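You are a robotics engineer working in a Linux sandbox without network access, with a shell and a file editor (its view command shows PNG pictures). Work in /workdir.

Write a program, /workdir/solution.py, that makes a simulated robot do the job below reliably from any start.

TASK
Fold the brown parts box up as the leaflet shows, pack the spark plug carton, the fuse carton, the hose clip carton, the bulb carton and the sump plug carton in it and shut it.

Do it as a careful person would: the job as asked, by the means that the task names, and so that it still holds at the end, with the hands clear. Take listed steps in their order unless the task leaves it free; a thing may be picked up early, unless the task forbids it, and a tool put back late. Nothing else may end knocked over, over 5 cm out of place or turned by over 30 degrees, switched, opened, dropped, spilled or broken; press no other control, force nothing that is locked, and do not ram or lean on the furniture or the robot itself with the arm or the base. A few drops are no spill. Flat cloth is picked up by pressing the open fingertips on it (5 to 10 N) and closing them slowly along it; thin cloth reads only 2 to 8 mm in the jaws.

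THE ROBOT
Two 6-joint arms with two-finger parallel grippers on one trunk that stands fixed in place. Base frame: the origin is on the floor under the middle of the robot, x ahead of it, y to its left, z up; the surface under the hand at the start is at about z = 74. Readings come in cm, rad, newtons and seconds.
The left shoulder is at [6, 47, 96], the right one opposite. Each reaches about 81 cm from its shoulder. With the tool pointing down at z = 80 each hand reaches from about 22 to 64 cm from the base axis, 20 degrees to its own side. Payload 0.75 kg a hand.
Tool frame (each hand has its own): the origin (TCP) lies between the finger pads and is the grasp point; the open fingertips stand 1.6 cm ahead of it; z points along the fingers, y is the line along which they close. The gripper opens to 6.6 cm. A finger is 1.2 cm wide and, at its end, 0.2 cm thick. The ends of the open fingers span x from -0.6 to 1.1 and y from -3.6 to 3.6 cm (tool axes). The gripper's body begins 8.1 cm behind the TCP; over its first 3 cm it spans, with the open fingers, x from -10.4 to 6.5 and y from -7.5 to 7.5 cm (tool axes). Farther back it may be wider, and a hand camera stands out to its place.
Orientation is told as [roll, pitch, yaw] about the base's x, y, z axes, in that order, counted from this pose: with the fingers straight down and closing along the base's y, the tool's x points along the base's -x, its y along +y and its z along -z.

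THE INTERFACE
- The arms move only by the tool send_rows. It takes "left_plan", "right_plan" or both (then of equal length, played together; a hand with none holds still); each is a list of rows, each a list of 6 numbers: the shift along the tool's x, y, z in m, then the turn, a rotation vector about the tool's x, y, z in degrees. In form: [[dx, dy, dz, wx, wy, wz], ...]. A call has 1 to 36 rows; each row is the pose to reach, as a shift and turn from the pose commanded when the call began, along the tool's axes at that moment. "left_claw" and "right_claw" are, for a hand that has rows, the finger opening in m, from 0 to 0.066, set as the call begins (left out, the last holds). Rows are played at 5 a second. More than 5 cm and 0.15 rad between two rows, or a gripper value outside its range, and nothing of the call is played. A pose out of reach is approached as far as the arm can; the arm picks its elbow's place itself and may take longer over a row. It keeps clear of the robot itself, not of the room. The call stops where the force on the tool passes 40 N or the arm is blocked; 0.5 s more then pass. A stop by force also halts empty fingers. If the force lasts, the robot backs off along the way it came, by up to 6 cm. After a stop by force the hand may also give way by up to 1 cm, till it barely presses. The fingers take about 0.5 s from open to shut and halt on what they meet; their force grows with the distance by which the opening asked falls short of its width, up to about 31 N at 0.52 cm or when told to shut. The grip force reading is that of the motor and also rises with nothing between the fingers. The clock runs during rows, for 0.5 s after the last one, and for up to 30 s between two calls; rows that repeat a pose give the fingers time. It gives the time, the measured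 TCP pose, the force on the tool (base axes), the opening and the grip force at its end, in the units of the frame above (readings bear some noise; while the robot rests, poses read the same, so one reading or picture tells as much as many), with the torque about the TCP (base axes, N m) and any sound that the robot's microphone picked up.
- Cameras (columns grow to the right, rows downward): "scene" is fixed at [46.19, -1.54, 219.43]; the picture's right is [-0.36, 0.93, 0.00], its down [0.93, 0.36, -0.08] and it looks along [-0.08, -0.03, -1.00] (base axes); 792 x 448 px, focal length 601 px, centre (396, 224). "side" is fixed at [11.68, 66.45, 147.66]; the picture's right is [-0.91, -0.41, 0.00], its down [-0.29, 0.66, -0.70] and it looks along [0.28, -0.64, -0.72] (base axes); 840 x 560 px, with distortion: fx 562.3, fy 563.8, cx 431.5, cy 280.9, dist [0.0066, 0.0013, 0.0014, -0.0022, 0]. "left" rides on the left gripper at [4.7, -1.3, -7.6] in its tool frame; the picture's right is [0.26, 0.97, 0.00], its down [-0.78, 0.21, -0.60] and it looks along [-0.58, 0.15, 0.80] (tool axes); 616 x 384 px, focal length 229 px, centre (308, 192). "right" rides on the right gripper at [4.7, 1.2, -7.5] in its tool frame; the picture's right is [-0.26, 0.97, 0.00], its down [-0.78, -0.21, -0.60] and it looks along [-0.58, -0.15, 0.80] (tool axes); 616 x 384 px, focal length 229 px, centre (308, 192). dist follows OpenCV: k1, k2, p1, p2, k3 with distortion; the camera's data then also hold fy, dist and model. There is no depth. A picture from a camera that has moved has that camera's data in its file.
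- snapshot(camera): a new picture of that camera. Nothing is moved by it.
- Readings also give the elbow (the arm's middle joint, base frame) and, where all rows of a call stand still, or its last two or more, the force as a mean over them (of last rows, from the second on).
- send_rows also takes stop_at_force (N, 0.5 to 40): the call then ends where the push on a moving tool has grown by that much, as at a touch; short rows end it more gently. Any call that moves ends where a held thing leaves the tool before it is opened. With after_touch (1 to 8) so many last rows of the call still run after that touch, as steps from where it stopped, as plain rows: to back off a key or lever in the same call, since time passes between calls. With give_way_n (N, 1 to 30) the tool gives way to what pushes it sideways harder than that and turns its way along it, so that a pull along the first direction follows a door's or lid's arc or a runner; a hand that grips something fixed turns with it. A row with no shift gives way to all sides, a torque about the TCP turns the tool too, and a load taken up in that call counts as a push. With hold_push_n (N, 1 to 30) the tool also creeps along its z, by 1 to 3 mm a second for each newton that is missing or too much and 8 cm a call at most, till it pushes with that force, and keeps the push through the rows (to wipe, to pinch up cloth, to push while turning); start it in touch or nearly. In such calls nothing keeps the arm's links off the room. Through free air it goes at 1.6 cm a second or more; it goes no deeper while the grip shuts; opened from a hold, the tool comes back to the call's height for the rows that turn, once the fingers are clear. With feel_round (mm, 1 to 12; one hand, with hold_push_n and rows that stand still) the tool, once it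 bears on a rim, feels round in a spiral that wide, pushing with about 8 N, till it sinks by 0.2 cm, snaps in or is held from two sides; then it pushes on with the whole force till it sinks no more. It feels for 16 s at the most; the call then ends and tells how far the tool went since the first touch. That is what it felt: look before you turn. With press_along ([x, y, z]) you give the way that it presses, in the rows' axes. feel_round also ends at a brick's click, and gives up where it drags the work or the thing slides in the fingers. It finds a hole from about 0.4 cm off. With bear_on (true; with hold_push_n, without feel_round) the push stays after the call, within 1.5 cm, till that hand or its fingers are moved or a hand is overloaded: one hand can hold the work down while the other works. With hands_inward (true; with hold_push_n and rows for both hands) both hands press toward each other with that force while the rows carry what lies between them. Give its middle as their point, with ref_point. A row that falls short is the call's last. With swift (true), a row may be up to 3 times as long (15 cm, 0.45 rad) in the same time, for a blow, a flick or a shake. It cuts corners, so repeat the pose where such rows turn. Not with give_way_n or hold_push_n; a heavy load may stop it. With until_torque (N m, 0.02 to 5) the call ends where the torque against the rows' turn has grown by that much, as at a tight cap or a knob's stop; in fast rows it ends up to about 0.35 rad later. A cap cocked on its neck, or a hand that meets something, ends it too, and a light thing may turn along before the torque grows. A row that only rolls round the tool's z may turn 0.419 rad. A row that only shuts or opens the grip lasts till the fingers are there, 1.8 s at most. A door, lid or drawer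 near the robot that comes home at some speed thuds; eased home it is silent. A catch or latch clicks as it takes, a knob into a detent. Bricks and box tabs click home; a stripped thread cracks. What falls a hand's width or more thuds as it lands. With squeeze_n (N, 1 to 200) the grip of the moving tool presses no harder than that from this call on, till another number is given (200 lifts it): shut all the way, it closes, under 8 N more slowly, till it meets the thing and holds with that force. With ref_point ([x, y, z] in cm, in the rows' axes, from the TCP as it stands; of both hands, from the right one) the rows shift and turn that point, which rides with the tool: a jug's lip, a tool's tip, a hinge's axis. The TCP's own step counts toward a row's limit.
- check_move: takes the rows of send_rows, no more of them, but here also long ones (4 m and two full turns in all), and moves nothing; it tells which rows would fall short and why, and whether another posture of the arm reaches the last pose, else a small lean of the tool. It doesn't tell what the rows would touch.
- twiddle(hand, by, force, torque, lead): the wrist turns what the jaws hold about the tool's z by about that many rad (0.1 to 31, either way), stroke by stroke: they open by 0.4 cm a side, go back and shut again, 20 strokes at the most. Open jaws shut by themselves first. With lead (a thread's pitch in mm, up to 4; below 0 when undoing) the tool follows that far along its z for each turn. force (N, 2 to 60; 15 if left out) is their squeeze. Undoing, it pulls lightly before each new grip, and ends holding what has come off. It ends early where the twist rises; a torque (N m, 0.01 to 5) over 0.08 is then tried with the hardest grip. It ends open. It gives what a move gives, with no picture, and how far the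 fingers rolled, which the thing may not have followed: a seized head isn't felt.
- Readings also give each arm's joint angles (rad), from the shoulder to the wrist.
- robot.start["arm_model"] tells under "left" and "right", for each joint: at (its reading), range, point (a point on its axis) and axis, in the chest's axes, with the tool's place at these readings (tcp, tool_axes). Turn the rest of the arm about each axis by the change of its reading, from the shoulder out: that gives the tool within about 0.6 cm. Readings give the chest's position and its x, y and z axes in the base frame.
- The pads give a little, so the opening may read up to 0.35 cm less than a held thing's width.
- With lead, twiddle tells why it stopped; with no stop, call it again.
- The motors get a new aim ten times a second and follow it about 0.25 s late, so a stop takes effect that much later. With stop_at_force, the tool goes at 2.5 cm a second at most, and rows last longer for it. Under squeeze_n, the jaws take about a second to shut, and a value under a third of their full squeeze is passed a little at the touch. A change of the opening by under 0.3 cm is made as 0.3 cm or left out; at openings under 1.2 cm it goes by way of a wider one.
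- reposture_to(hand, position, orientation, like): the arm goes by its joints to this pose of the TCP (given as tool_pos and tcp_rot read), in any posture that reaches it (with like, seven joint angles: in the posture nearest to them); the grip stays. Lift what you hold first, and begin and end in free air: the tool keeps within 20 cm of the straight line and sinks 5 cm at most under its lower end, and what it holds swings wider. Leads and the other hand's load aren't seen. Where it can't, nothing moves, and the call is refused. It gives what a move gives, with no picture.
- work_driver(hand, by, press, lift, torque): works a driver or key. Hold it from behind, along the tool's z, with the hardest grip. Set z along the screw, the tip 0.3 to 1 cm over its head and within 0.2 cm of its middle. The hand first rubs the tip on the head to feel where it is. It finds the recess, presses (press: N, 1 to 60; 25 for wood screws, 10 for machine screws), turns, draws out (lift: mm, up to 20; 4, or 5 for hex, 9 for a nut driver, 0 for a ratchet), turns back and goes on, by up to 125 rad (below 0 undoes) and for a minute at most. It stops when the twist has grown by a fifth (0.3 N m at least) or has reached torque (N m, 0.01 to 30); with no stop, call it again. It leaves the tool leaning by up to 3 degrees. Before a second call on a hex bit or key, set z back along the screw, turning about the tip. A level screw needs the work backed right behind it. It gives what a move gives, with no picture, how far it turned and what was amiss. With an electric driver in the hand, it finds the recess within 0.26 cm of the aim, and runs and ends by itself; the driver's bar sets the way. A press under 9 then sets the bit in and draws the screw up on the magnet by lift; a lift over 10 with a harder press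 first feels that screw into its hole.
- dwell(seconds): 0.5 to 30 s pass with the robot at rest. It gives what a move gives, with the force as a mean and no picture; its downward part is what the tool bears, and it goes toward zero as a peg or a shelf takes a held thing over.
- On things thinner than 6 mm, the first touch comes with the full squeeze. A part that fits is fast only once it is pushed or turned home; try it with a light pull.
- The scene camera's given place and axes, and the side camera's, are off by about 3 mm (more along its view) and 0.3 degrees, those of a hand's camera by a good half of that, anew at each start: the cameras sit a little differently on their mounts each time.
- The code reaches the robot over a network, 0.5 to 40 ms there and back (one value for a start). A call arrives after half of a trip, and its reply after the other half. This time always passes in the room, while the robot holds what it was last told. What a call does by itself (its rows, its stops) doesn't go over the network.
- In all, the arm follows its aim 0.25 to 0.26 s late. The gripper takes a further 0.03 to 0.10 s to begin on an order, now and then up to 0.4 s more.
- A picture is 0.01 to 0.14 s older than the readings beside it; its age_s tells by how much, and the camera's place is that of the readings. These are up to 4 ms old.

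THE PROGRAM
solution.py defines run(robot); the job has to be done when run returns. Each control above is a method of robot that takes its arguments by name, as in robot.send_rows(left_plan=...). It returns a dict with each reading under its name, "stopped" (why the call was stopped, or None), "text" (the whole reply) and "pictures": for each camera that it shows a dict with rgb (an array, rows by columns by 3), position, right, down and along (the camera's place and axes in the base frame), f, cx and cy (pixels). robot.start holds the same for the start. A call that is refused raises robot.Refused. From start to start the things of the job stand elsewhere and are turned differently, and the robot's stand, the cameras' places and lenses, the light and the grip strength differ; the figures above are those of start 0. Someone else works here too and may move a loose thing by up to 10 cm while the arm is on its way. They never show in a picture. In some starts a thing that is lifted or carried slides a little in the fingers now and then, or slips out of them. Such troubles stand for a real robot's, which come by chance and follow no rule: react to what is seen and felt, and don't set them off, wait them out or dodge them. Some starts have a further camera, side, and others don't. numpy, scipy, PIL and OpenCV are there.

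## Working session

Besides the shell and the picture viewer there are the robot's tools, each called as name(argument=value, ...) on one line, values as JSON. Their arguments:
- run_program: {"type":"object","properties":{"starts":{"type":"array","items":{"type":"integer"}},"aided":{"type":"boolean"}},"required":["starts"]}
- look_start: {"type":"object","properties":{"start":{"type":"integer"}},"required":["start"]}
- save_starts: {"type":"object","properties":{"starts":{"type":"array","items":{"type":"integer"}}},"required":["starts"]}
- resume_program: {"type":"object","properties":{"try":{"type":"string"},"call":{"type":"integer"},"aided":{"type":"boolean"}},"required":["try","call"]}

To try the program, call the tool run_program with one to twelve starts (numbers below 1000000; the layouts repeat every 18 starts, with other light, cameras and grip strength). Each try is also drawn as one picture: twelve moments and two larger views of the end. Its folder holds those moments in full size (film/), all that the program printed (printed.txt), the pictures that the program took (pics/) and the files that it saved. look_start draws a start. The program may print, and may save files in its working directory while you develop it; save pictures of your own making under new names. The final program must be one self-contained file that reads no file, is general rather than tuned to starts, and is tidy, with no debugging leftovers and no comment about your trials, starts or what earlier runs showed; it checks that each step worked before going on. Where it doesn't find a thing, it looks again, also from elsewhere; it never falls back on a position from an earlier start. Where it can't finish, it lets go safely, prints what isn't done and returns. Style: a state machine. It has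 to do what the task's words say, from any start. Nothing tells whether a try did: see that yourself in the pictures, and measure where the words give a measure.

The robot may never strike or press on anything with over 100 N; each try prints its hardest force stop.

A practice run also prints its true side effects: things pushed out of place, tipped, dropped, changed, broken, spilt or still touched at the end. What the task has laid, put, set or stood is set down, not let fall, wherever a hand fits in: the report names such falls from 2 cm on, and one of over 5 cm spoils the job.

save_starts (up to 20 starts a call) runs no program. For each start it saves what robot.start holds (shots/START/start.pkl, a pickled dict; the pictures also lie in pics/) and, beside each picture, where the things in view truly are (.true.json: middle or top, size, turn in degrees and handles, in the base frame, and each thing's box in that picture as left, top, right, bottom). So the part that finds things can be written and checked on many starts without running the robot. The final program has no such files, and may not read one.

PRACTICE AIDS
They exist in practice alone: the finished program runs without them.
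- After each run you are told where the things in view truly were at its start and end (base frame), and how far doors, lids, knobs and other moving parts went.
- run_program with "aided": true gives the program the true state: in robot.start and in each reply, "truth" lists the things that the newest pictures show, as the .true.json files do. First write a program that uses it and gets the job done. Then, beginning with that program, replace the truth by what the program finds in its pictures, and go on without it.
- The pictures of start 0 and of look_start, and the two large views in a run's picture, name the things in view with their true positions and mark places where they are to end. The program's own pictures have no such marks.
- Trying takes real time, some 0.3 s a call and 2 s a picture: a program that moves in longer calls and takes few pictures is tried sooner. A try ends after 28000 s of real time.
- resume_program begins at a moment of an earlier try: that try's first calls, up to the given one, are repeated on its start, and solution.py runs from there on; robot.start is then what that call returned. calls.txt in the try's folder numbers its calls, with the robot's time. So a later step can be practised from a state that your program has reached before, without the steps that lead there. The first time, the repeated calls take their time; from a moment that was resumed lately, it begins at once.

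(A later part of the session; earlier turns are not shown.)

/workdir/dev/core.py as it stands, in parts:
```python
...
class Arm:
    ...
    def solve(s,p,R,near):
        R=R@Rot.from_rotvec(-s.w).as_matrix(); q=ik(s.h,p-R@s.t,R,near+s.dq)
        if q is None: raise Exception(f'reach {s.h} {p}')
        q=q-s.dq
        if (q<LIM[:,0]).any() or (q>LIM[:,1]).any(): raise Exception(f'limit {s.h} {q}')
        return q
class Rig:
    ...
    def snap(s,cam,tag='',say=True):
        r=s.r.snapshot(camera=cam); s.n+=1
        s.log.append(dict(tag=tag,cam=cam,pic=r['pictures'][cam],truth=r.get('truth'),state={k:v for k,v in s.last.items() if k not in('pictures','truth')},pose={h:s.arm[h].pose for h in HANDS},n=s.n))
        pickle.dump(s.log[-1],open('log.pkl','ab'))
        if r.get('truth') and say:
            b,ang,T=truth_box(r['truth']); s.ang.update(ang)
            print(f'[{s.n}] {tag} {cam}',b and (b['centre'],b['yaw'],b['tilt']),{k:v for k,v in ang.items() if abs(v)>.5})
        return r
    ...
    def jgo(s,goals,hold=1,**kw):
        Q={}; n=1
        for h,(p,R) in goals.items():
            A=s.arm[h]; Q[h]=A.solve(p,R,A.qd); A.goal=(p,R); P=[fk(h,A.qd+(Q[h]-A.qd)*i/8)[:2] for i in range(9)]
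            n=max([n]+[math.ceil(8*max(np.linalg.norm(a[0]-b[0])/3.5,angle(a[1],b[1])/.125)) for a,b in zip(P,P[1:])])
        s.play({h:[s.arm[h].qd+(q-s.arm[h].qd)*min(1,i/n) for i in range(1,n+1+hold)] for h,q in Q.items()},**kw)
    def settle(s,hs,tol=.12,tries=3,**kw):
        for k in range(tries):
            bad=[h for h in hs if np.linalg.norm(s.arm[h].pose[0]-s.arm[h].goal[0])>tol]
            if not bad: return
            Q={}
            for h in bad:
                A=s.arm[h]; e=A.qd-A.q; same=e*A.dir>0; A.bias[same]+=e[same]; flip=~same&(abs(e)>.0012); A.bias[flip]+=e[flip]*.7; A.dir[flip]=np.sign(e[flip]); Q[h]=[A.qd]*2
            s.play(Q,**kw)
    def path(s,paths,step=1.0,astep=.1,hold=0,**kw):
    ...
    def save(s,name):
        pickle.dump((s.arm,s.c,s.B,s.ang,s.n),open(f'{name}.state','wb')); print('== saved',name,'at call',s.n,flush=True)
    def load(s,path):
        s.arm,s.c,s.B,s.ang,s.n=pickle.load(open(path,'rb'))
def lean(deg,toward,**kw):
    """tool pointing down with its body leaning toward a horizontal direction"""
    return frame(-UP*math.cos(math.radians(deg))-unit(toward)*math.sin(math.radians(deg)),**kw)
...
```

```bash
cd /workdir; cat dev/vis1.py; cat solution.py; cat dev/show.py
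```

```text
from lib1 import *
TH=0.3
def mirror(p): return [(-x,y) for x,y in p][::-1]
def whole(p): return p+mirror(p)
def _panels():
    P={}
    P['floor']=(None,None,None,whole([(10.17,-7.42),(10.17,7.42)]))
    P['front']=('floor',(0,-7.42),(-1,0),whole([(10.2,-12.72),(10.2,-7.42)]))
    P['top']=('front',(0,-12.72),(-1,0),whole([(9.85,-13.4),(9.85,-12.72)]))
    P['inner']=('top',(0,-13.4),(-1,0),whole([(3.8,-18.57),(4.0,-18.87),(7.2,-18.87),(7.4,-18.57),(9.62,-18.57),(9.85,-13.4)]))
    P['back']=('floor',(0,7.42),(1,0),whole([(10.2,7.42),(10.2,12.69)]))
    P['lid']=('back',(0,12.69),(1,0),whole([(9.75,12.69),(9.75,26.49)]))
    P['flap']=('lid',(0,26.49),(1,0),whole([(9.2,26.49),(8.05,31.0)]))
    for s,g in (('+',1),('-',-1)):
        m=(lambda p:p) if g>0 else mirror
        P['side'+s]=('floor',(g*10.17,0),(0,-g),m([(10.17,-7.09),(15.48,-7.09),(15.48,7.09),(10.17,7.09)]))
        P['fear'+s]=('side'+s,(0,-7.09),(-1,0),m([(10.48,-13.08),(14.25,-13.08),(15.27,-11.15),(15.27,-7.09),(10.48,-7.09)]))
        P['bear'+s]=('side'+s,(0,7.09),(1,0),m([(10.48,7.09),(15.27,7.09),(15.27,11.15),(14.25,13.08),(10.48,13.08)]))
        P['wing'+s]=('lid',(g*9.69,0),(0,-g),m([(9.69,13.25),(10.64,13.5),(11.3,13.95),(12.19,14.85),(13.3,16.5),(14.2,18.2),(14.2,24.15),(9.69,25.95)]))
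    return {n:dict(parent=a,at=None if b is None else np.array([*b,TH/2]),axis=None if c is None else np.array([*c,0.]),poly=np.array(d)) for n,(a,b,c,d) in P.items()}
PANELS=_panels(); NAMES=list(PANELS)
TRUE={'front':'front wall','top':'wall top','inner':'inner wall','back':'back wall','lid':'lid','flap':'lid flap','side+':'right side','side-':'left side','fear+':'right front ear','fear-':'left front ear','bear+':'right back ear','bear-':'left back ear','wing+':'right lid wing','wing-':'left lid wing'}
def frames(ang):
    F={}
    for n,p in PANELS.items():
        if p['parent'] is None: F[n]=(np.eye(3),np.zeros(3)); continue
        R,t=F[p['parent']]; a=math.radians(ang.get(n,0)); H=Rx(a*p['axis'][0]) if p['axis'][0] else Ry(a*p['axis'][1])
        F[n]=(R@H,t+R@(p['at']-H@p['at']))
    return F
def _samples(step=0.5):
    I,P,T=[],[],[]
    for i,n in enumerate(NAMES):
        poly=PANELS[n]['poly']
        for a,b in zip(poly,np.roll(poly,-1,0)):
            L=np.linalg.norm(b-a); k=int(L/step)
            for j in range(k): I.append(i);P.append(a+(b-a)*(j+.5)/k);T.append((b-a)/L)
    for g in (1,-1):
        for x in np.arange(4.1,7.3,.5):
            I+=[0,0];P+=[(g*x,-6.56),(g*x,-7.08)];T+=[(1,0),(-1,0)]
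    P=np.c_[np.array(P),np.full(len(I),TH/2)];T=np.c_[np.array(T),np.zeros(len(I))]
    return np.array(I),P,T,np.c_[T[:,1],-T[:,0],T[:,2]]
SI,SP,ST,SO=_samples()
def inpoly(poly,p):
    a=poly[None];b=np.roll(poly,-1,0)[None];x=p[:,0,None];y=p[:,1,None]
    with np.errstate(all='ignore'):
        return (((a[...,1]>y)!=(b[...,1]>y))&(x<a[...,0]+(y-a[...,1])*(b[...,0]-a[...,0])/(b[...,1]-a[...,1]))).sum(1)%2==1
def cast(F,eye,P,skip=None):
    """distance ratio to, and index of, the first panel on the rays eye->P"""
    best=np.full(len(P),np.inf);who=np.full(len(P),-1)
    for i,n in enumerate(NAMES):
        R,t=F[n];e=R.T@(eye-t);d=(P-eye)@R
        with np.errstate(all='ignore'): s=(TH/2-e[2])/d[:,2]
        q=e[:2]+s[:,None]*d[:,:2]
        ok=(s>0)&(s<best)&inpoly(PANELS[n]['poly'],q)
        if i==0: ok&=~((abs(abs(q[:,0])-5.6)<1.8)&(abs(q[:,1]+6.82)<.26))
        if skip is not None: ok&=skip!=i
        best[ok]=s[ok];who[ok]=i
    return best,who
class View:
    def __init__(s,pic):
        s.pic=pic; s.p=np.array(pic['position'],float); M=np.column_stack([pic['right'],pic['down'],pic['along']]); s.R=Rot.from_matrix(M).as_matrix()
        im=cv2.GaussianBlur(pic['rgb'].astype(np.float32),(0,0),.6); s.sum=im.sum(2); s.d=im[...,0]-im[...,2]; s.c=s.d/(s.sum+40)
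    def px(s,C):
        k=s.pic; z=np.maximum(C[...,2],.5); x=C[...,0]/z;y=C[...,1]/z
        if 'dist' in k:
            k1,k2,p1,p2,k3=k['dist'];r=x*x+y*y;g=1+r*(k1+r*(k2+r*k3))
            x,y=x*g+2*p1*x*y+p2*(r+2*x*x),y*g+p1*(r+2*y*y)+2*p2*x*y
        return np.stack([x*k['f']+k['cx']-.5,y*k.get('fy',k['f'])+k['cy']-.5],-1)
    def get(s,im,uv): return cv2.remap(im,uv[...,0].astype(np.float32),uv[...,1].astype(np.float32),cv2.INTER_LINEAR,borderMode=cv2.BORDER_CONSTANT,borderValue=0)
def place(F,idx,P,vec=False):
    R=np.array([F[n][0] for n in NAMES])[idx]; out=np.einsum('nij,nj->ni',R,P)
    return out if vec else out+np.array([F[n][1] for n in NAMES])[idx]
def outline(v,F,eye,R):
    """visible silhouette samples; eye,R = camera in the box frame"""
    P=place(F,SI,SP);O=place(F,SI,SO,1);T=place(F,SI,ST,1);N=np.cross(O,T)
    m=np.cross(T,P-eye);m/=np.linalg.norm(m,axis=1)[:,None];m*=np.sign((m*O).sum(1))[:,None]
    side=np.sign((m*N).sum(1)); loc=SP+np.c_[0*side,0*side,side*TH/2*.6]; P=place(F,SI,loc)
    C=(P-eye)@R; uv=v.px(C); h,w=v.c.shape
    ok=(C[:,2]>2)&(uv[:,0]>3)&(uv[:,0]<w-4)&(uv[:,1]>3)&(uv[:,1]<h-4)
    k=np.flatnonzero(ok)
    s,_=cast(F,eye,P[k],SI[k]); k=k[s>1-.6/C[k,2]]
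    s,who=cast(F,eye,P[k]+m[k]*.2); _,who2=cast(F,eye,P[k]+m[k]*.38); k=k[(who<0)&(who2<0)]
    t=v.px((P[k]+T[k]*.05-eye)@R)-uv[k]; n=np.c_[t[:,1],-t[:,0]]; n/=np.linalg.norm(n,axis=1)[:,None]+1e-9
    n*=np.sign(((v.px((P[k]+m[k]*.05-eye)@R)-uv[k])*n).sum(1))[:,None]
    return k,loc[k],uv[k],n
def search(v,uv,n,rng):
    t=np.arange(-rng-4,rng+4.01,.5); g=uv[:,None]+n[:,None]*t[None,:,None]
    c=v.get(v.c,g);d=v.get(v.d,g)
    ok=(c[:,2:-14]>.09)&(np.minimum(c[:,12:-4],c[:,15:-1])<-.035)
    e=np.where(ok,d[:,6:-10]-d[:,10:-6],0); tt=t[8:-8]
    pk=(e>8)&(e>=np.roll(e,1,1))&(e>=np.roll(e,-1,1))
    j=np.argmax(pk*e*np.exp(-(tt/rng)**2),1); i=np.arange(len(j)); good=pk[i,j]
    w=e[i[:,None],np.clip(j[:,None]+np.arange(-2,3),0,len(tt)-1)].clip(0)**2
    return good,tt[j]+.5*(w@np.arange(-2,3))/(w.sum(1)+1e-9)
def fit_cam(v,ang,eye,R,pivot,sp=1.0,sr=5.0,ranges=(40,30,20,12,8,5,4,3)):
    F=frames(ang); x=np.zeros(6); sig=np.r_[[sp]*3,[np.radians(sr)]*3]
    def cam(x):
        D=Rot.from_rotvec(x[3:]).as_matrix(); return pivot+D@(eye-pivot)+x[:3],D@R
    for rng in ranges:
        e,Rc=cam(x); k,loc,uv,n=outline(v,F,e,Rc)
        if len(k)<10: return None
        g,t=search(v,uv,n,rng)
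        if g.sum()<10: return None
        P=place(F,SI[k][g],loc[g]);n=n[g];tgt=uv[g]+n*t[g,None]
        def res(x):
            e,Rc=cam(x); return ((v.px((P-e)@Rc)-tgt)*n).sum(1)
        for it in range(4):
            r=res(x);J=np.stack([(res(x+d)-r)/1e-4 for d in np.eye(6)*1e-4],1)
            sc=max(.7,rng/6);w=1/(1+(r/sc)**2)/sc**2/4
            H=J.T@(J*w[:,None])+np.diag(sig**-2); x=x-np.linalg.solve(H,J.T@(w*r)+x/sig**2)
    r=res(x)
    return dict(x=x,cam=cam(x),n=int((abs(r)<1.5).sum()),tot=len(k),rms=float(np.sqrt(np.mean(r[abs(r)<1.5]**2))),H=H)
def truth_box(truth):
    T={t['name']:t for t in (truth['things'] if isinstance(truth,dict) else truth)}
    b=T.get('brown parts box')
    ang={n:T['brown parts box '+m]['now'] for n,m in TRUE.items() if 'brown parts box '+m in T}
    return b,ang,T
import sys; sys.path.insert(0,'/workdir/dev')
from core import *
def run(robot):
    sys.stdout=open('out.txt','w',buffering=1)
    g=Rig(robot); g.load('/workdir/runs/007_start2/cal.state')
    F,K='left','right'
    RK=lean(25,[0.,1,0],x=[0,0,-1]); P=[12.5,3]
    g.jgo({K:g.tip([*P,8],RK)},claw={K:0},say=False)
    g.path({K:[g.tip([*P,1.5],RK)]},hold=1,learn=True,say=False)
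    g.path({K:[g.tip([*P,.6],RK)]},hold=1,step=.3,say=False)
    g.path({K:[g.tip([*P,.6],RK)]},hold=2,push={K:[0,0,-20]}); g.save('hold')
    f=4.5; x=12.4
    RF=lean(15,[0,-1,0],x=[1,0,0]); s=-np.sign(RF[1,1])
    g.jgo({F:g.tip([x,-14.2,8],RF,s*3.3)},say=False)
    g.path({F:[g.tip([x,-14,1.2],RF,s*3.3)]},hold=1,learn=True,say=False); g.settle([F],say=False)
    g.path({F:[g.tip([x,-13.8,.4],RF,s*3.3),g.tip([x,-13.6,.25],RF,s*3.3),g.tip([x,-13.1,.25],RF,s*3.3)]},hold=2,step=.2)
    g.path({F:[g.tip([x,-13.1,.25],RF,s*3.3)]},hold=2,push={F:[0,f,0]})
    for a in (5,10,15,20,26,34,42,50,60,70):
        r=6; c,sn=np.cos(np.radians(a)),np.sin(np.radians(a)); g.path({F:[g.tip([x,-7.09-r*c,.25+r*sn],RF,s*3.3)]},step=.15,push={F:[0,f*c,-f*sn]}); g.snap(F,f'a{a}')
        if a>6 and g.ang['fear+']<a/2-3: break
    g.path({F:[g.tip([x,-7.09-r*c,10],RF,s*3.3),g.tip([x,-15,10],RF,s*3.3)]},push={F:[0,0,0]},say=False); g.snap(F,'off')
    robot.dwell(seconds=10); g.snap(F,'later')
import sys; sys.path.insert(0,'/workdir/dev')
from core import *
L=[l for l in loadlog(int(sys.argv[1])) if l['tag'] not in('cal','start')]
if len(sys.argv)>2 and sys.argv[2]!='-': L=[l for l in L if any(str(l['n'])==a or l['tag']==a or l['cam']==a for a in sys.argv[2].split(','))]
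W=int(sys.argv[3]) if len(sys.argv)>3 else 480; H=W*3//4; ims=[]
for l in L:
    im=l['pic']['rgb'][:,:,::-1]
    if l['cam'] in HANDS: im=im[::-1,::-1][:,52:-52]
    else:
        v=View(l['pic']); c=np.array([38,0,80.]); u=v.px((c-v.p)@v.R); r=30*l['pic']['f']/np.linalg.norm(c-v.p)
        im=cv2.getRectSubPix(np.ascontiguousarray(im),(int(2*r),int(1.5*r)),(float(u[0]),float(u[1])))
    im=cv2.resize(im,(W,H),interpolation=cv2.INTER_CUBIC); im=(255*(im/255.)**.7).astype(np.uint8)
    cv2.putText(im,f"{l['n']} {l['tag']}",(4,16),0,.55,(0,255,255),2); ims.append(im)
k=min(len(ims),1920//W)
while len(ims)%k: ims.append(ims[0]*0)
cv2.imwrite('/workdir/dev/v.png',np.vstack([np.hstack(ims[i:i+k]) for i in range(0,len(ims),k)]))
```

View /workdir/start0/pics/000_scene.png

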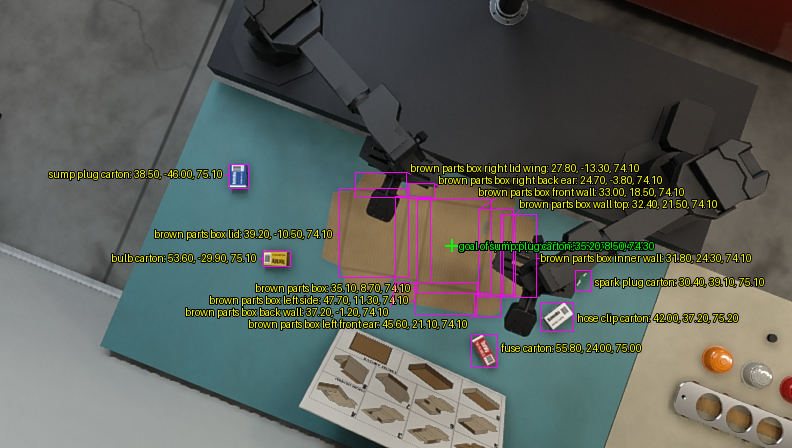

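View /workdir/start0/pics/000_side.png

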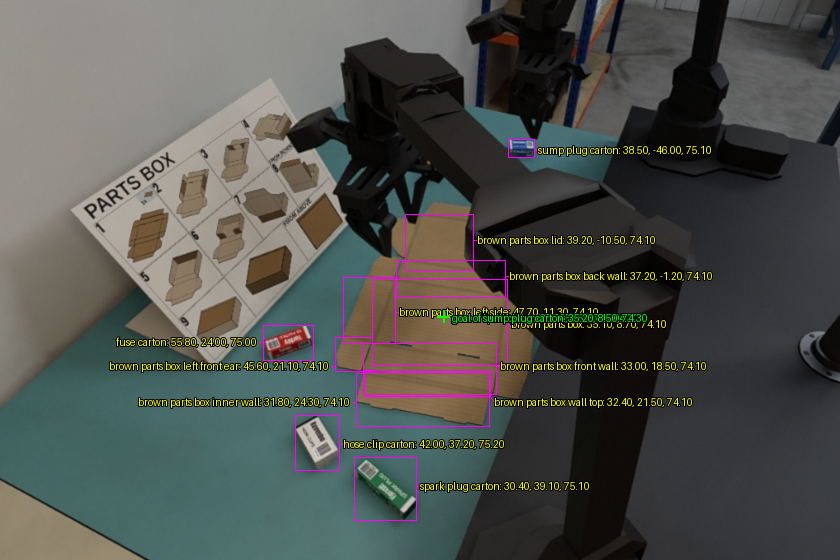

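```bash
cd /workdir; cat runs/010_start2/out.txt; cat runs/007_start2/out.txt | head -12; cat > dev/coll.py <<'EOF'
from core import *
from scipy.spatial.distance import cdist
def grid(x,y,z,step=1.2):
    a=[np.linspace(l,h,max(2,int((h-l)/step)+2)) for l,h in (x,y,z)]
    return np.stack(np.meshgrid(*a),-1).reshape(-1,3)
BODY=np.vstack([grid((-1.5,2),(-7.5,7.5),(-10,-7.2)),grid((2,6.8),(-2.6,2.6),(-10,-7.2)),grid((-11.2,-6.5),(-2.2,2.2),(-13.3,-9)),grid((-6.5,-2),(-1.5,1.5),(-15,-12)),grid((-3,3),(-3,3),(-22,-10),2)])
def finger(gap,g):
    P=[]
    for t in np.r_[0,.5,1:8.9:.78]:
        w=min(.6+.32*t,2.7) if t<7 else 1.8
        P+=[(.25+a*w,g*(gap/2+.07*t+b*min(.2+.43*t,2.4)),1.6-t) for a in (-1,0,1) for b in (0,1)]
    return np.array(P)
def hand(p,R,gap,fingers=True): return p+(np.vstack([BODY,finger(gap,1),finger(gap,-1)]) if fingers else BODY)@R.T
def report(g,poses,tag=''):
    out=tag; P={}
    for h,(p,R,gap) in poses.items():
        A=g.arm[h]
        try: q=A.solve(p,R,np.array([.9,.3,1.2,0,1.2,0])); w=fk(h,q)[3]; out+=f' | {h[0]} q {np.round(q,1)} reach {np.linalg.norm(w-SH[h]):.0f}'
        except Exception as e: out+=' | '+str(e)
        P[h]=hand(p,R,gap); b=hand(p,R,gap,False)
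        out+=f' low {b[:,2].min()-74:.1f} plat {np.hypot((P[h][:,0]-18).clip(0),(P[h][:,2]-83.3).clip(0)).min():.1f} X {P[h][:,0].max():.0f}'
    if len(P)==2: out+=f' | apart {cdist(*P.values()).min():.1f}'
    print(out)
class Fake:
    start=pickle.load(open('/workdir/shots/2/start.pkl','rb'))
EOF
cat > dev/p1.py <<'EOF'
from coll import *
g=Rig(Fake); g.load('/workdir/runs/007_start2/cal.state'); print(g.c,g.B[:,0])
F,K='left','right'
for sg in (1,-1):
  RF=lean(55,[0,-1,0],x=[sg,0,0]); s=-np.sign(RF[1,1])
  for kx in ([0,0,-1],[sg,0,0],[0,0,1]):
    RK=lean(25,[0,1,0],x=kx)
    for a in (0,125):
        tip=[sg*(10.17+3.8*np.cos(np.radians(a))+.6),-5.9,.2+3.8*np.sin(np.radians(a))]
        report(g,{F:(*g.tip(tip,RF,s*3.3),6.6),K:(*g.tip([sg*3,-1,.3],RK),0)},f'{sg} {kx} {a}')
EOF
cd dev; python p1.py
```

```text
(29) r tip [12.79  3.23  0.41] off [ 0.3   0.23 -0.19] F [ 0.48 -0.54 21.4 ] gap 0.0
== saved hold at call 29
(35) l tip [12.43 -9.95  1.14] off [ 0.03 -0.04  0.04] F [ 1.43 -0.8   1.1 ] gap 6.6
(36) l tip [12.45 -9.81  1.16] off [0.05 0.11 0.06] F [-0.82 -6.79  0.5 ] gap 6.6
(37) l tip [12.4  -9.8   1.53] off [-0.    0.08 -0.1 ] F [-1.18 -6.44 -1.4 ] gap 6.6
[38] a5 left ([41.0, 2.0, 74.1], 172.0, 0) {'fear+': 3.7}
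(39) l tip [12.45 -9.74  2.06] off [ 0.05  0.07 -0.09] F [-1.39 -6.37 -0.9 ] gap 6.6
[40] a10 left ([41.0, 2.0, 74.1], 172.0, 0) {'fear+': 8.7}
(41) l tip [12.42 -9.59  2.68] off [0.02 0.1  0.02] F [-2.04 -5.35 -1.2 ] gap 6.6
[42] a15 left ([41.0, 2.0, 74.1], 172.0, 0) {'fear+': 14.5}
(43) l tip [12.51 -9.48  3.11] off [ 0.11  0.06 -0.04] F [-1.46 -7.29  0.1 ] gap 6.6
[44] a20 left ([41.0, 2.0, 74.1], 172.0, 0) {'fear+': 19.2}
(45) l tip [12.46 -9.26  3.65] off [ 0.06  0.04 -0.08] F [-1.75 -5.31  0.3 ] gap 6.6
[46] a26 left ([41.0, 2.0, 74.1], 172.0, 0) {'fear+': 24.7}
(47) l tip [12.49 -8.87  4.35] off [ 0.09  0.01 -0.11] F [-1.22 -6.14  0.9 ] gap 6.6
[48] a34 left ([41.0, 2.0, 74.1], 172.0, 0) {'fear+': 32.5}
(49) l tip [12.51 -8.3   5.11] off [ 0.11  0.06 -0.01] F [-0.62 -4.74  0.6 ] gap 6.6
[50] a42 left ([41.0, 2.0, 74.1], 172.0, 0) {'fear+': 41.4}
(51) l tip [12.48 -7.72  5.68] off [ 0.08  0.04 -0.02] F [-0.75 -4.56  0.4 ] gap 6.6
[52] a50 left ([41.0, 2.0, 74.1], 172.0, 0) {'fear+': 49.4}
(53) l tip [12.48 -7.05  6.2 ] off [ 0.08 -0.15 -0.1 ] F [-1.05 -3.89  0.9 ] gap 6.6
[54] a60 left ([41.0, 2.0, 74.1], 172.0, 0) {'fear+': 57.6}
(55) l tip [12.25 -7.07  6.29] off [-0.15 -1.12 -0.46] F [  6.09 -15.99   5.4 ] gap 6.6
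[56] a70 left ([41.0, 2.0, 74.1], 172.0, 0) {'fear+': 25.6}
[58] off left ([41.0, 2.0, 74.1], 172.0, 0) {'fear+': 25.6}
[59] later left ([41.0, 2.0, 74.1], 172.0, 0) {'fear+': 25.6}
[ 27.07  41.93 103.73] [-0.   -0.01 -0.    0.   -0.   -0.01]
[ 27.06 -41.9  103.71] [-0.   -0.02  0.   -0.   -0.   -0.  ]
[3] start scene ([41.0, 2.0, 74.1], 172.0, 0) {}
left 5 rms 0.52 [-0.62 -0.05 -0.08  1.42  0.12  0.11] [-0.19 -0.11 -0.14] [ 0.03 -0.02 -0.31] [-0.    0.02 -0.02]
right 5 rms 0.55 [-0.3  -0.06  0.26  0.84 -0.65 -0.36] [ 0.34  0.06 -0.22] [-0.1   0.09 -1.01] [0.01 0.01 0.02]
== saved cal at call 25
(26) r tip [-2.71  4.1   7.94] off [ 0.29  0.1  -0.07] F [1.9 2.2 0.8] gap 0.0
(27) r tip [-2.71  4.03  1.36] off [ 0.29  0.03 -0.14] F [1.59 0.84 0.7 ] gap 0.0
(28) r tip [-2.83  4.06  0.56] off [ 0.17  0.06 -0.04] F [1.76 1.77 1.5 ] gap 0.0
(29) r tip [-2.99  3.93  0.53] off [ 0.01 -0.07 -0.07] F [1.29 0.19 3.1 ] gap 0.0
(30) r tip [-2.93  3.94  0.48] off [ 0.07 -0.06 -0.12] F [1.24 1.19 8.7 ] gap 0.0
(31) r tip [-2.94  3.92  0.5 ] off [ 0.06 -0.08 -0.1 ] F [-0.06  1.1  12.  ] gap 0.0
[41.  2. 74.] [-0.99  0.15  0.  ]
1 [0, 0, -1] 0 | l q [ 0.7  0.6  2.2  1.9  0.8 -1.2] reach 33 low 1.8 plat 3.6 X 40 | r q [ 0.9  0.9  1.3  0.3  0.6 -0.7] reach 52 low 5.5 plat 11.8 X 45 | apart 5.2
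1 [0, 0, -1] 125 | l q [ 0.7  0.6  2.   1.6  0.8 -0.9] reach 37 low 4.9 plat 9.8 X 46 | r q [ 0.9  0.9  1.3  0.3  0.6 -0.7] reach 52 low 5.5 plat 11.8 X 45 | apart 0.9
1 [1, 0, 0] 0 | l q [ 0.7  0.6  2.2  1.9  0.8 -1.2] reach 33 low 1.8 plat 3.6 X 40 | r q [0.9 0.9 1.3 0.3 0.6 0.8] reach 52 low 5.1 plat 12.6 X 49 | apart 5.3
1 [1, 0, 0] 125 | l q [ 0.7  0.6  2.   1.6  0.8 -0.9] reach 37 low 4.9 plat 9.8 X 46 | r q [0.9 0.9 1.3 0.3 0.6 0.8] reach 52 low 5.1 plat 12.6 X 49 | apart 2.1
1 [0, 0, 1] 0 | l q [ 0.7  0.6  2.2  1.9  0.8 -1.2] reach 33 low 1.8 plat 3.6 X 40 | r q [0.9 0.9 1.3 0.4 0.6 2.4] reach 51 low 5.1 plat 11.8 X 45 | apart 5.2
1 [0, 0, 1] 125 | l q [ 0.7  0.6  2.   1.6  0.8 -0.9] reach 37 low 4.9 plat 9.8 X 46 | r q [0.9 0.9 1.3 0.4 0.6 2.4] reach 51 low 5.1 plat 11.8 X 45 | apart 1.6
-1 [0, 0, -1] 0 | limit left [0.47 1.25 0.68 1.02 1.12 3.  ] low 1.8 plat 27.8 X 64 | r q [ 0.8  1.   1.   0.3  0.8 -0.8] reach 55 low 5.5 plat 17.8 X 51 | apart 5.2
-1 [0, 0, -1] 125 | l q [0.5 0.9 1.2 1.1 1.  2.8] reach 53 low 4.9 plat 22.2 X 58 | r q [ 0.8  1.   1.   0.3  0.8 -0.8] reach 55 low 5.5 plat 17.8 X 51 | apart 0.9
-1 [-1, 0, 0] 0 | limit left [0.47 1.25 0.68 1.02 1.12 3.  ] low 1.8 plat 27.8 X 64 | r q [ 0.8  1.   1.1  0.3  0.7 -2.4] reach 55 low 5.1 plat 13.8 X 50 | apart 5.3
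-1 [-1, 0, 0] 125 | l q [0.5 0.9 1.2 1.1 1.  2.8] reach 53 low 4.9 plat 22.2 X 58 | r q [ 0.8  1.   1.1  0.3  0.7 -2.4] reach 55 low 5.1 plat 13.8 X 50 | apart 2.1
-1 [0, 0, 1] 0 | limit left [0.47 1.25 0.68 1.02 1.12 3.  ] low 1.8 plat 27.8 X 64 | r q [0.8 1.  1.1 0.3 0.7 2.3] reach 55 low 5.1 plat 17.8 X 51 | apart 5.2
-1 [0, 0, 1] 125 | l q [0.5 0.9 1.2 1.1 1.  2.8] reach 53 low 4.9 plat 22.2 X 58 | r q [0.8 1.  1.1 0.3 0.7 2.3] reach 55 low 5.1 plat 17.8 X 51 | apart 1.6
```

```bash
cd /workdir; cat > solution.py <<'EOF'
import sys; sys.path.insert(0,'/workdir/dev')
from core import *
def run(robot):
    sys.stdout=open('out.txt','w',buffering=1); t0=time.time()
    g=Rig(robot); g.load('/workdir/runs/007_start2/cal.state')
    F,K='left','right'
    RK=lean(25,[0.,1,0],x=[1,0,0]); P=[12.5,3]
    g.jgo({K:g.tip([*P,8],RK)},claw={K:0},say=False)
    g.path({K:[g.tip([*P,1.5],RK)]},hold=1,learn=True,say=False)
    g.path({K:[g.tip([*P,.6],RK)]},hold=1,step=.3,say=False)
    g.path({K:[g.tip([*P,.6],RK)]},hold=2,push={K:[0,0,-20]})
    f=4.5; x=12.6
    RF=lean(15,[0,-1,0],x=[1,0,0]); s=-np.sign(RF[1,1])
    g.jgo({F:g.tip([x,-14.2,8],RF,s*3.3)},say=False)
    g.path({F:[g.tip([x,-14,1.2],RF,s*3.3)]},hold=1,learn=True,say=False); g.settle([F],say=False)
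    g.path({F:[g.tip([x,-13.8,.4],RF,s*3.3),g.tip([x,-13.6,.25],RF,s*3.3),g.tip([x,-13.1,.25],RF,s*3.3)]},hold=2,step=.2)
    g.path({F:[g.tip([x,-13.1,.25],RF,s*3.3)]},hold=2,push={F:[0,f,0]})
    for a in (15,30,46):
        r=6; c,sn=np.cos(np.radians(a)),np.sin(np.radians(a)); g.path({F:[g.tip([x,-7.09-r*c,.25+r*sn],RF,s*3.3)]},step=.2,push={F:[0,f*c,-f*sn]})
    g.snap(F,'up')
    g.path({F:[g.tip([x,-7.09-r*c,.25+r*sn],RF,s*3.3)]},push={F:[0,0,0]},say=False,hold=2)
    g.path({F:[g.tip([x,-15,6],RF,s*3.3)]},say=False); g.snap(F,'off')
    g.path({K:[g.tip([*P,.6],RK)]},hold=2,push={K:[0,0,0]},say=False)
    P=[3,1]
    g.path({K:[g.tip([12.5,3,2],RK),g.tip([*P,2],RK)]},hold=1,say=False)
    g.path({K:[g.tip([*P,.6],RK)]},hold=1,step=.3,say=False)
    g.path({K:[g.tip([*P,.6],RK)]},hold=2,push={K:[0,0,-25]})
    RF=lean(55,[0,-1,0],x=[1,0,0]); x=13.6
    T=lambda x,y,z:g.tip([x,y,z],RF,s*3.4)
    g.jgo({F:T(x,-15,5)},say=False)
    g.path({F:[T(x,-14.5,1.2)]},hold=1,learn=True,say=False); g.settle([F],say=False); g.save('pre')
    g.path({F:[T(x,-14.3,.3)]},hold=2,step=.2); g.snap(F,'down')
    for y,z,fy in ((-12,.3,0),(-10,.3,.5),(-8,.3,1),(-7,.4,1.5),(-5.8,.6,2)):
        g.path({F:[T(x,y,z)]},hold=1,step=.3,push={F:[0,fy,0]}); g.snap(F,f'y{y}')
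    g.save('in')
    for a in (20,35,50,65,80,95,110,125):
        c,sn=np.cos(np.radians(a)),np.sin(np.radians(a)); f=min(1,a/33)*5
        g.path({F:[T(10.17+3.8*c+.6*sn,-5.8,.2+3.8*sn)]},hold=1,step=.3,push={F:[-f*sn,1,f*c]}); g.snap(F,f'a{a}')
    g.snap('side','top')
    g.path({F:[T(10.17+3.8*c+.6*sn,-5.8,.2+3.8*sn)]},hold=1,step=.3,push={F:[0,0,0]})
    g.path({F:[T(12.5,-5.8,4.5),T(12.5,-9,9)]},step=.5); g.snap(F,'off'); g.snap('side','off'); print(time.time()-t0)
EOF
```

```text
(no output)
```

resume_program(try="007_start2", call=25, aided=true)

```text
start 2: the program ran to its end; ended at 122 s after 56 calls; force stops 0; side effects: kit box is still touched; picture: runs/011_start2/film.png
truly, at the start (base frame, cm): brown parts box middle [41.0, 2.0, 74.1], turned 172.0 degrees; spark plug carton middle [27.0, 41.8, 75.1], turned 19.0 degrees; brown parts box inside top [40.9, 1.8, 74.3], turned 172.0 degrees; fuse carton middle [42.8, 44.6, 75.0], turned 35.0 degrees; hose clip carton middle [54.2, 31.7, 75.2], turned 151.0 degrees; bulb carton middle [44.2, -41.0, 75.1], turned -85.0 degrees; sump plug carton middle [33.6, -35.9, 75.1], turned 161.0 degrees; brown parts box back wall middle [39.5, -8.0, 74.1], turned to -0.0 degrees (shut 90.0, open 0.0); brown parts box right back ear middle [26.9, -6.1, 74.1], turned to 0.0 degrees (shut 90.0, open 0.0); brown parts box right side middle [28.3, 3.8, 74.1], turned to 0.0 degrees (shut 90.0, open 0.0); brown parts box lid middle [38.2, -17.5, 74.1], turned to -0.0 degrees (shut 90.0, open 0.0); brown parts box right lid wing middle [26.5, -16.1, 74.1], turned to 0.0 degrees (shut 90.0, open 0.0); brown parts box inner wall middle [43.3, 17.8, 74.1], turned to -0.0 degrees (shut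 90.0, open 0.0); brown parts box right front ear middle [29.7, 13.7, 74.1], turned to -0.0 degrees (shut 90.0, open 0.0); brown parts box wall top middle [42.9, 14.9, 74.1], turned to -0.0 degrees (shut 90.0, open 0.0); brown parts box left back ear middle [52.2, -9.8, 74.1], turned to 0.0 degrees (shut 90.0, open 0.0)
truly, at the end (base frame, cm): brown parts box middle [41.9, 1.2, 74.1], turned 171.0 degrees; spark plug carton middle [27.0, 41.8, 75.1], turned 19.0 degrees; brown parts box inside top [41.9, 1.0, 74.3], turned 171.0 degrees; fuse carton middle [42.8, 44.6, 75.0], turned 35.0 degrees; hose clip carton middle [54.2, 31.7, 75.2], turned 151.0 degrees; bulb carton middle [44.2, -41.0, 75.1], turned -85.0 degrees; sump plug carton middle [33.6, -35.9, 75.1], turned 161.0 degrees; brown parts box back wall middle [40.3, -8.8, 74.1], turned to 0.1 degrees (shut 90.0, open 0.0); brown parts box right side middle [30.3, 3.1, 76.3], turned to 53.1 degrees (shut 90.0, open 0.0); brown parts box right front ear middle [32.7, 12.6, 76.9], turned to 20.6 degrees (shut 90.0, open 0.0); brown parts box front wall middle [43.5, 11.2, 74.1], turned to -0.0 degrees (shut 90.0, open 0.0); brown parts box right back ear middle [28.7, -6.8, 76.3], turned to 0.2 degrees (shut 90.0, open 0.0); brown parts box wall top middle [44.0, 14.1, 74.2], turned to 0.9 degrees (shut 90.0, open 0.0); brown parts box left side middle [54.6, -0.8, 74.2], turned to 0.1 degrees (shut 90.0, open 0.0); brown parts box left back ear middle [53.0, -10.7, 74.2], turned to 0.1 degrees (shut 90.0, open 0.0); brown parts box inner wall middle [44.4, 17.0, 74.2], turned to -0.0 degrees (shut 90.0, open 0.0)
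truly, parts that move: brown parts box back wall turns from 90 (shut) to 0 (open) degrees: -0 at the start, -0 to 0.2 on the way, 0.1 at the end; brown parts box right back ear turns from 90 (shut) to 0 (open) degrees: 0 at the start, 0 to 0.2 on the way, 0.2 at the end; brown parts box right side turns from 90 (shut) to 0 (open) degrees: 0 at the start, -0.1 to 94.3 on the way, 53.1 at the end; brown parts box lid turns from 90 (shut) to 0 (open) degrees: -0 at the start, -0 to -0 on the way, 0 at the end; brown parts box right lid wing turns from 90 (shut) to 0 (open) degrees: 0 at the start, 0 to 0 on the way, 0 at the end; brown parts box inner wall turns from 90 (shut) to 0 (open) degrees: -0 at the start, -0 to -0 on the way, -0 at the end; brown parts box right front ear turns from 90 (shut) to 0 (open) degrees: -0 at the start, -0 to 44.7 on the way, 20.6 at the end; brown parts box wall top turns from 90 (shut) to 0 (open) degrees: -0 at the start, -0 to 0.9 on the way, 0.9 at the end
```

```bash
cd /workdir; cat runs/011*/out.txt; python dev/show.py 11 - 384
```

```text
(29) r tip [13.    3.07  0.35] off [ 0.5   0.06 -0.25] F [ 0.08 -1.91 19.1 ] gap 0.0
(32) l tip [ 12.56 -10.14   1.13] off [-0.04 -0.22  0.02] F [ 2.01 -3.34  3.6 ] gap 6.6
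(33) l tip [12.86 -9.68  1.12] off [0.26 0.23 0.02] F [  0.75 -10.6    3.7 ] gap 6.6
(34) l tip [12.85 -9.54  2.58] off [ 0.25  0.16 -0.08] F [-0.43 -5.32 -1.3 ] gap 6.6
(35) l tip [12.84 -9.05  3.96] off [ 0.24  0.05 -0.15] F [-1.44 -5.37 -0.2 ] gap 6.6
(36) l tip [12.82 -8.05  5.29] off [ 0.22  0.03 -0.13] F [ 0.06 -4.54  1.6 ] gap 6.6
[37] up left ([41.0, 1.9, 74.1], 172.0, 0) {'fear+': 44.2}
[40] off left ([41.0, 1.9, 74.1], 172.0, 0) {'fear+': 18.8}
(44) r tip [2.86 1.1  0.36] off [-0.14  0.1  -0.24] F [-0.52 -3.31 23.2 ] gap 0.0
== saved pre at call 48
(49) l tip [ 13.5  -12.45   3.06] off [-0.1  -0.1  -0.03] F [ 1.5 -1.3  1.6] gap 6.6
[50] down left ([41.0, 2.0, 74.1], 172.0, 0) {'fear+': 18.8}
(51) l tip [ 13.   -10.69   3.06] off [-0.6  -0.65 -0.03] F [ 1.23 -3.56  0.8 ] gap 6.57
[52] y-12 left ([41.0, 2.0, 74.1], 172.0, 0) {'fear+': 18.8}
(53) l tip [13.66 -8.03  3.11] off [0.06 0.02 0.03] F [ 0.57 -1.13  1.7 ] gap 6.6
[54] y-10 left ([41.0, 2.0, 74.1], 172.0, 0) {'fear+': 18.8}
(55) l tip [13.72 -5.96  3.07] off [ 0.12  0.09 -0.01] F [ 1.28 -1.13 -0.3 ] gap 6.6
[56] y-8 left ([41.0, 2.0, 74.1], 172.0, 0) {'fear+': 28.1}
(57) l tip [13.54 -5.39  3.06] off [-0.06 -0.34 -0.12] F [ 1.96 -5.07  2.6 ] gap 6.6
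[58] y-7 left ([41.0, 2.0, 74.1], 172.0, 0) {'side+': 2.2, 'fear+': 34.4}
(59) l tip [13.29 -4.93  3.01] off [-0.31 -1.09 -0.37] F [  4.27 -14.64   9.8 ] gap 6.6
[60] y-5.8 left ([41.0, 2.0, 74.1], 172.0, 0) {'side+': 7.3, 'fear+': 34.8}
== saved in at call 60
(61) l tip [13.2  -4.9   3.53] off [-0.75 -1.06 -0.76] F [ -3.37  -1.81 -10.4 ] gap 6.6
[62] a20 left ([41.0, 2.0, 74.1], 172.0, 0) {'side+': 16.0, 'fear+': 36.2}
(63) l tip [12.95 -4.89  4.45] off [-0.67 -1.05 -0.72] F [ 5.19 -8.54 -5.4 ] gap 6.6
[64] a35 left ([41.0, 1.9, 74.1], 172.0, 0) {'side+': 33.6, 'fear+': 37.9}
(65) l tip [12.36 -4.87  5.15] off [-0.71 -1.03 -0.75] F [ 4.36 -4.92 -8.  ] gap 6.6
[66] a50 left ([41.0, 1.9, 74.1], 172.0, 0) {'side+': 49.8, 'fear+': 38.4}
(67) l tip [11.39 -4.87  5.79] off [-0.93 -1.03 -0.65] F [ 3.81 -2.57 -7.4 ] gap 6.6
[68] a65 left ([41.0, 1.9, 74.1], 172.0, 0) {'side+': 69.8, 'fear+': 35.1}
(69) l tip [10.43 -4.81  6.35] off [-0.99 -0.98 -0.38] F [ 6.49 -2.18 -2.6 ] gap 6.6
[70] a80 left ([41.0, 1.9, 74.1], 172.0, 0) {'side+': 89.1, 'fear+': 30.3}
(71) l tip [10.1  -4.72  6.46] off [-0.34 -0.88 -0.32] F [11.1  -6.76  5.4 ] gap 6.6
[72] a95 left ([41.1, 1.9, 74.1], 172.0, 0) {'side+': 93.9, 'fear+': 29.6}
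(73) l tip [ 9.69 -4.6   6.48] off [ 0.25 -0.76 -0.08] F [ 15.72 -10.73  10.1 ] gap 6.57
[74] a110 left ([41.4, 1.6, 74.1], 171.0, 0) {'side+': 94.1, 'fear+': 29.6}
(75) l tip [ 9.1  -4.36  6.31] off [ 0.62 -0.51  0.21] F [ 21.43 -15.15  20.1 ] gap 6.48
[76] a125 left ([41.9, 1.2, 74.1], 171.0, 0) {'top': 0.9, 'side+': 94.3, 'fear+': 29.6}
[77] top side ([41.9, 1.2, 74.1], 171.0, 0) {'top': 0.9, 'side+': 94.3, 'fear+': 29.6}
(78) l tip [ 9.16 -4.27  5.95] off [ 0.68 -0.42 -0.15] F [11.73 -9.7  10.3 ] gap 6.57
(79) l tip [12.53 -7.11 11.73] off [ 0.03 -0.05 -0.05] F [-1.56  1.69 -1.7 ] gap 6.6
[80] off left ([41.9, 1.2, 74.1], 171.0, 0) {'top': 0.9, 'side+': 53.1, 'fear+': 20.6}
[81] off side ([41.9, 1.2, 74.1], 171.0, 0) {'top': 0.9, 'side+': 53.1, 'fear+': 20.6}
130.29185461997986
```

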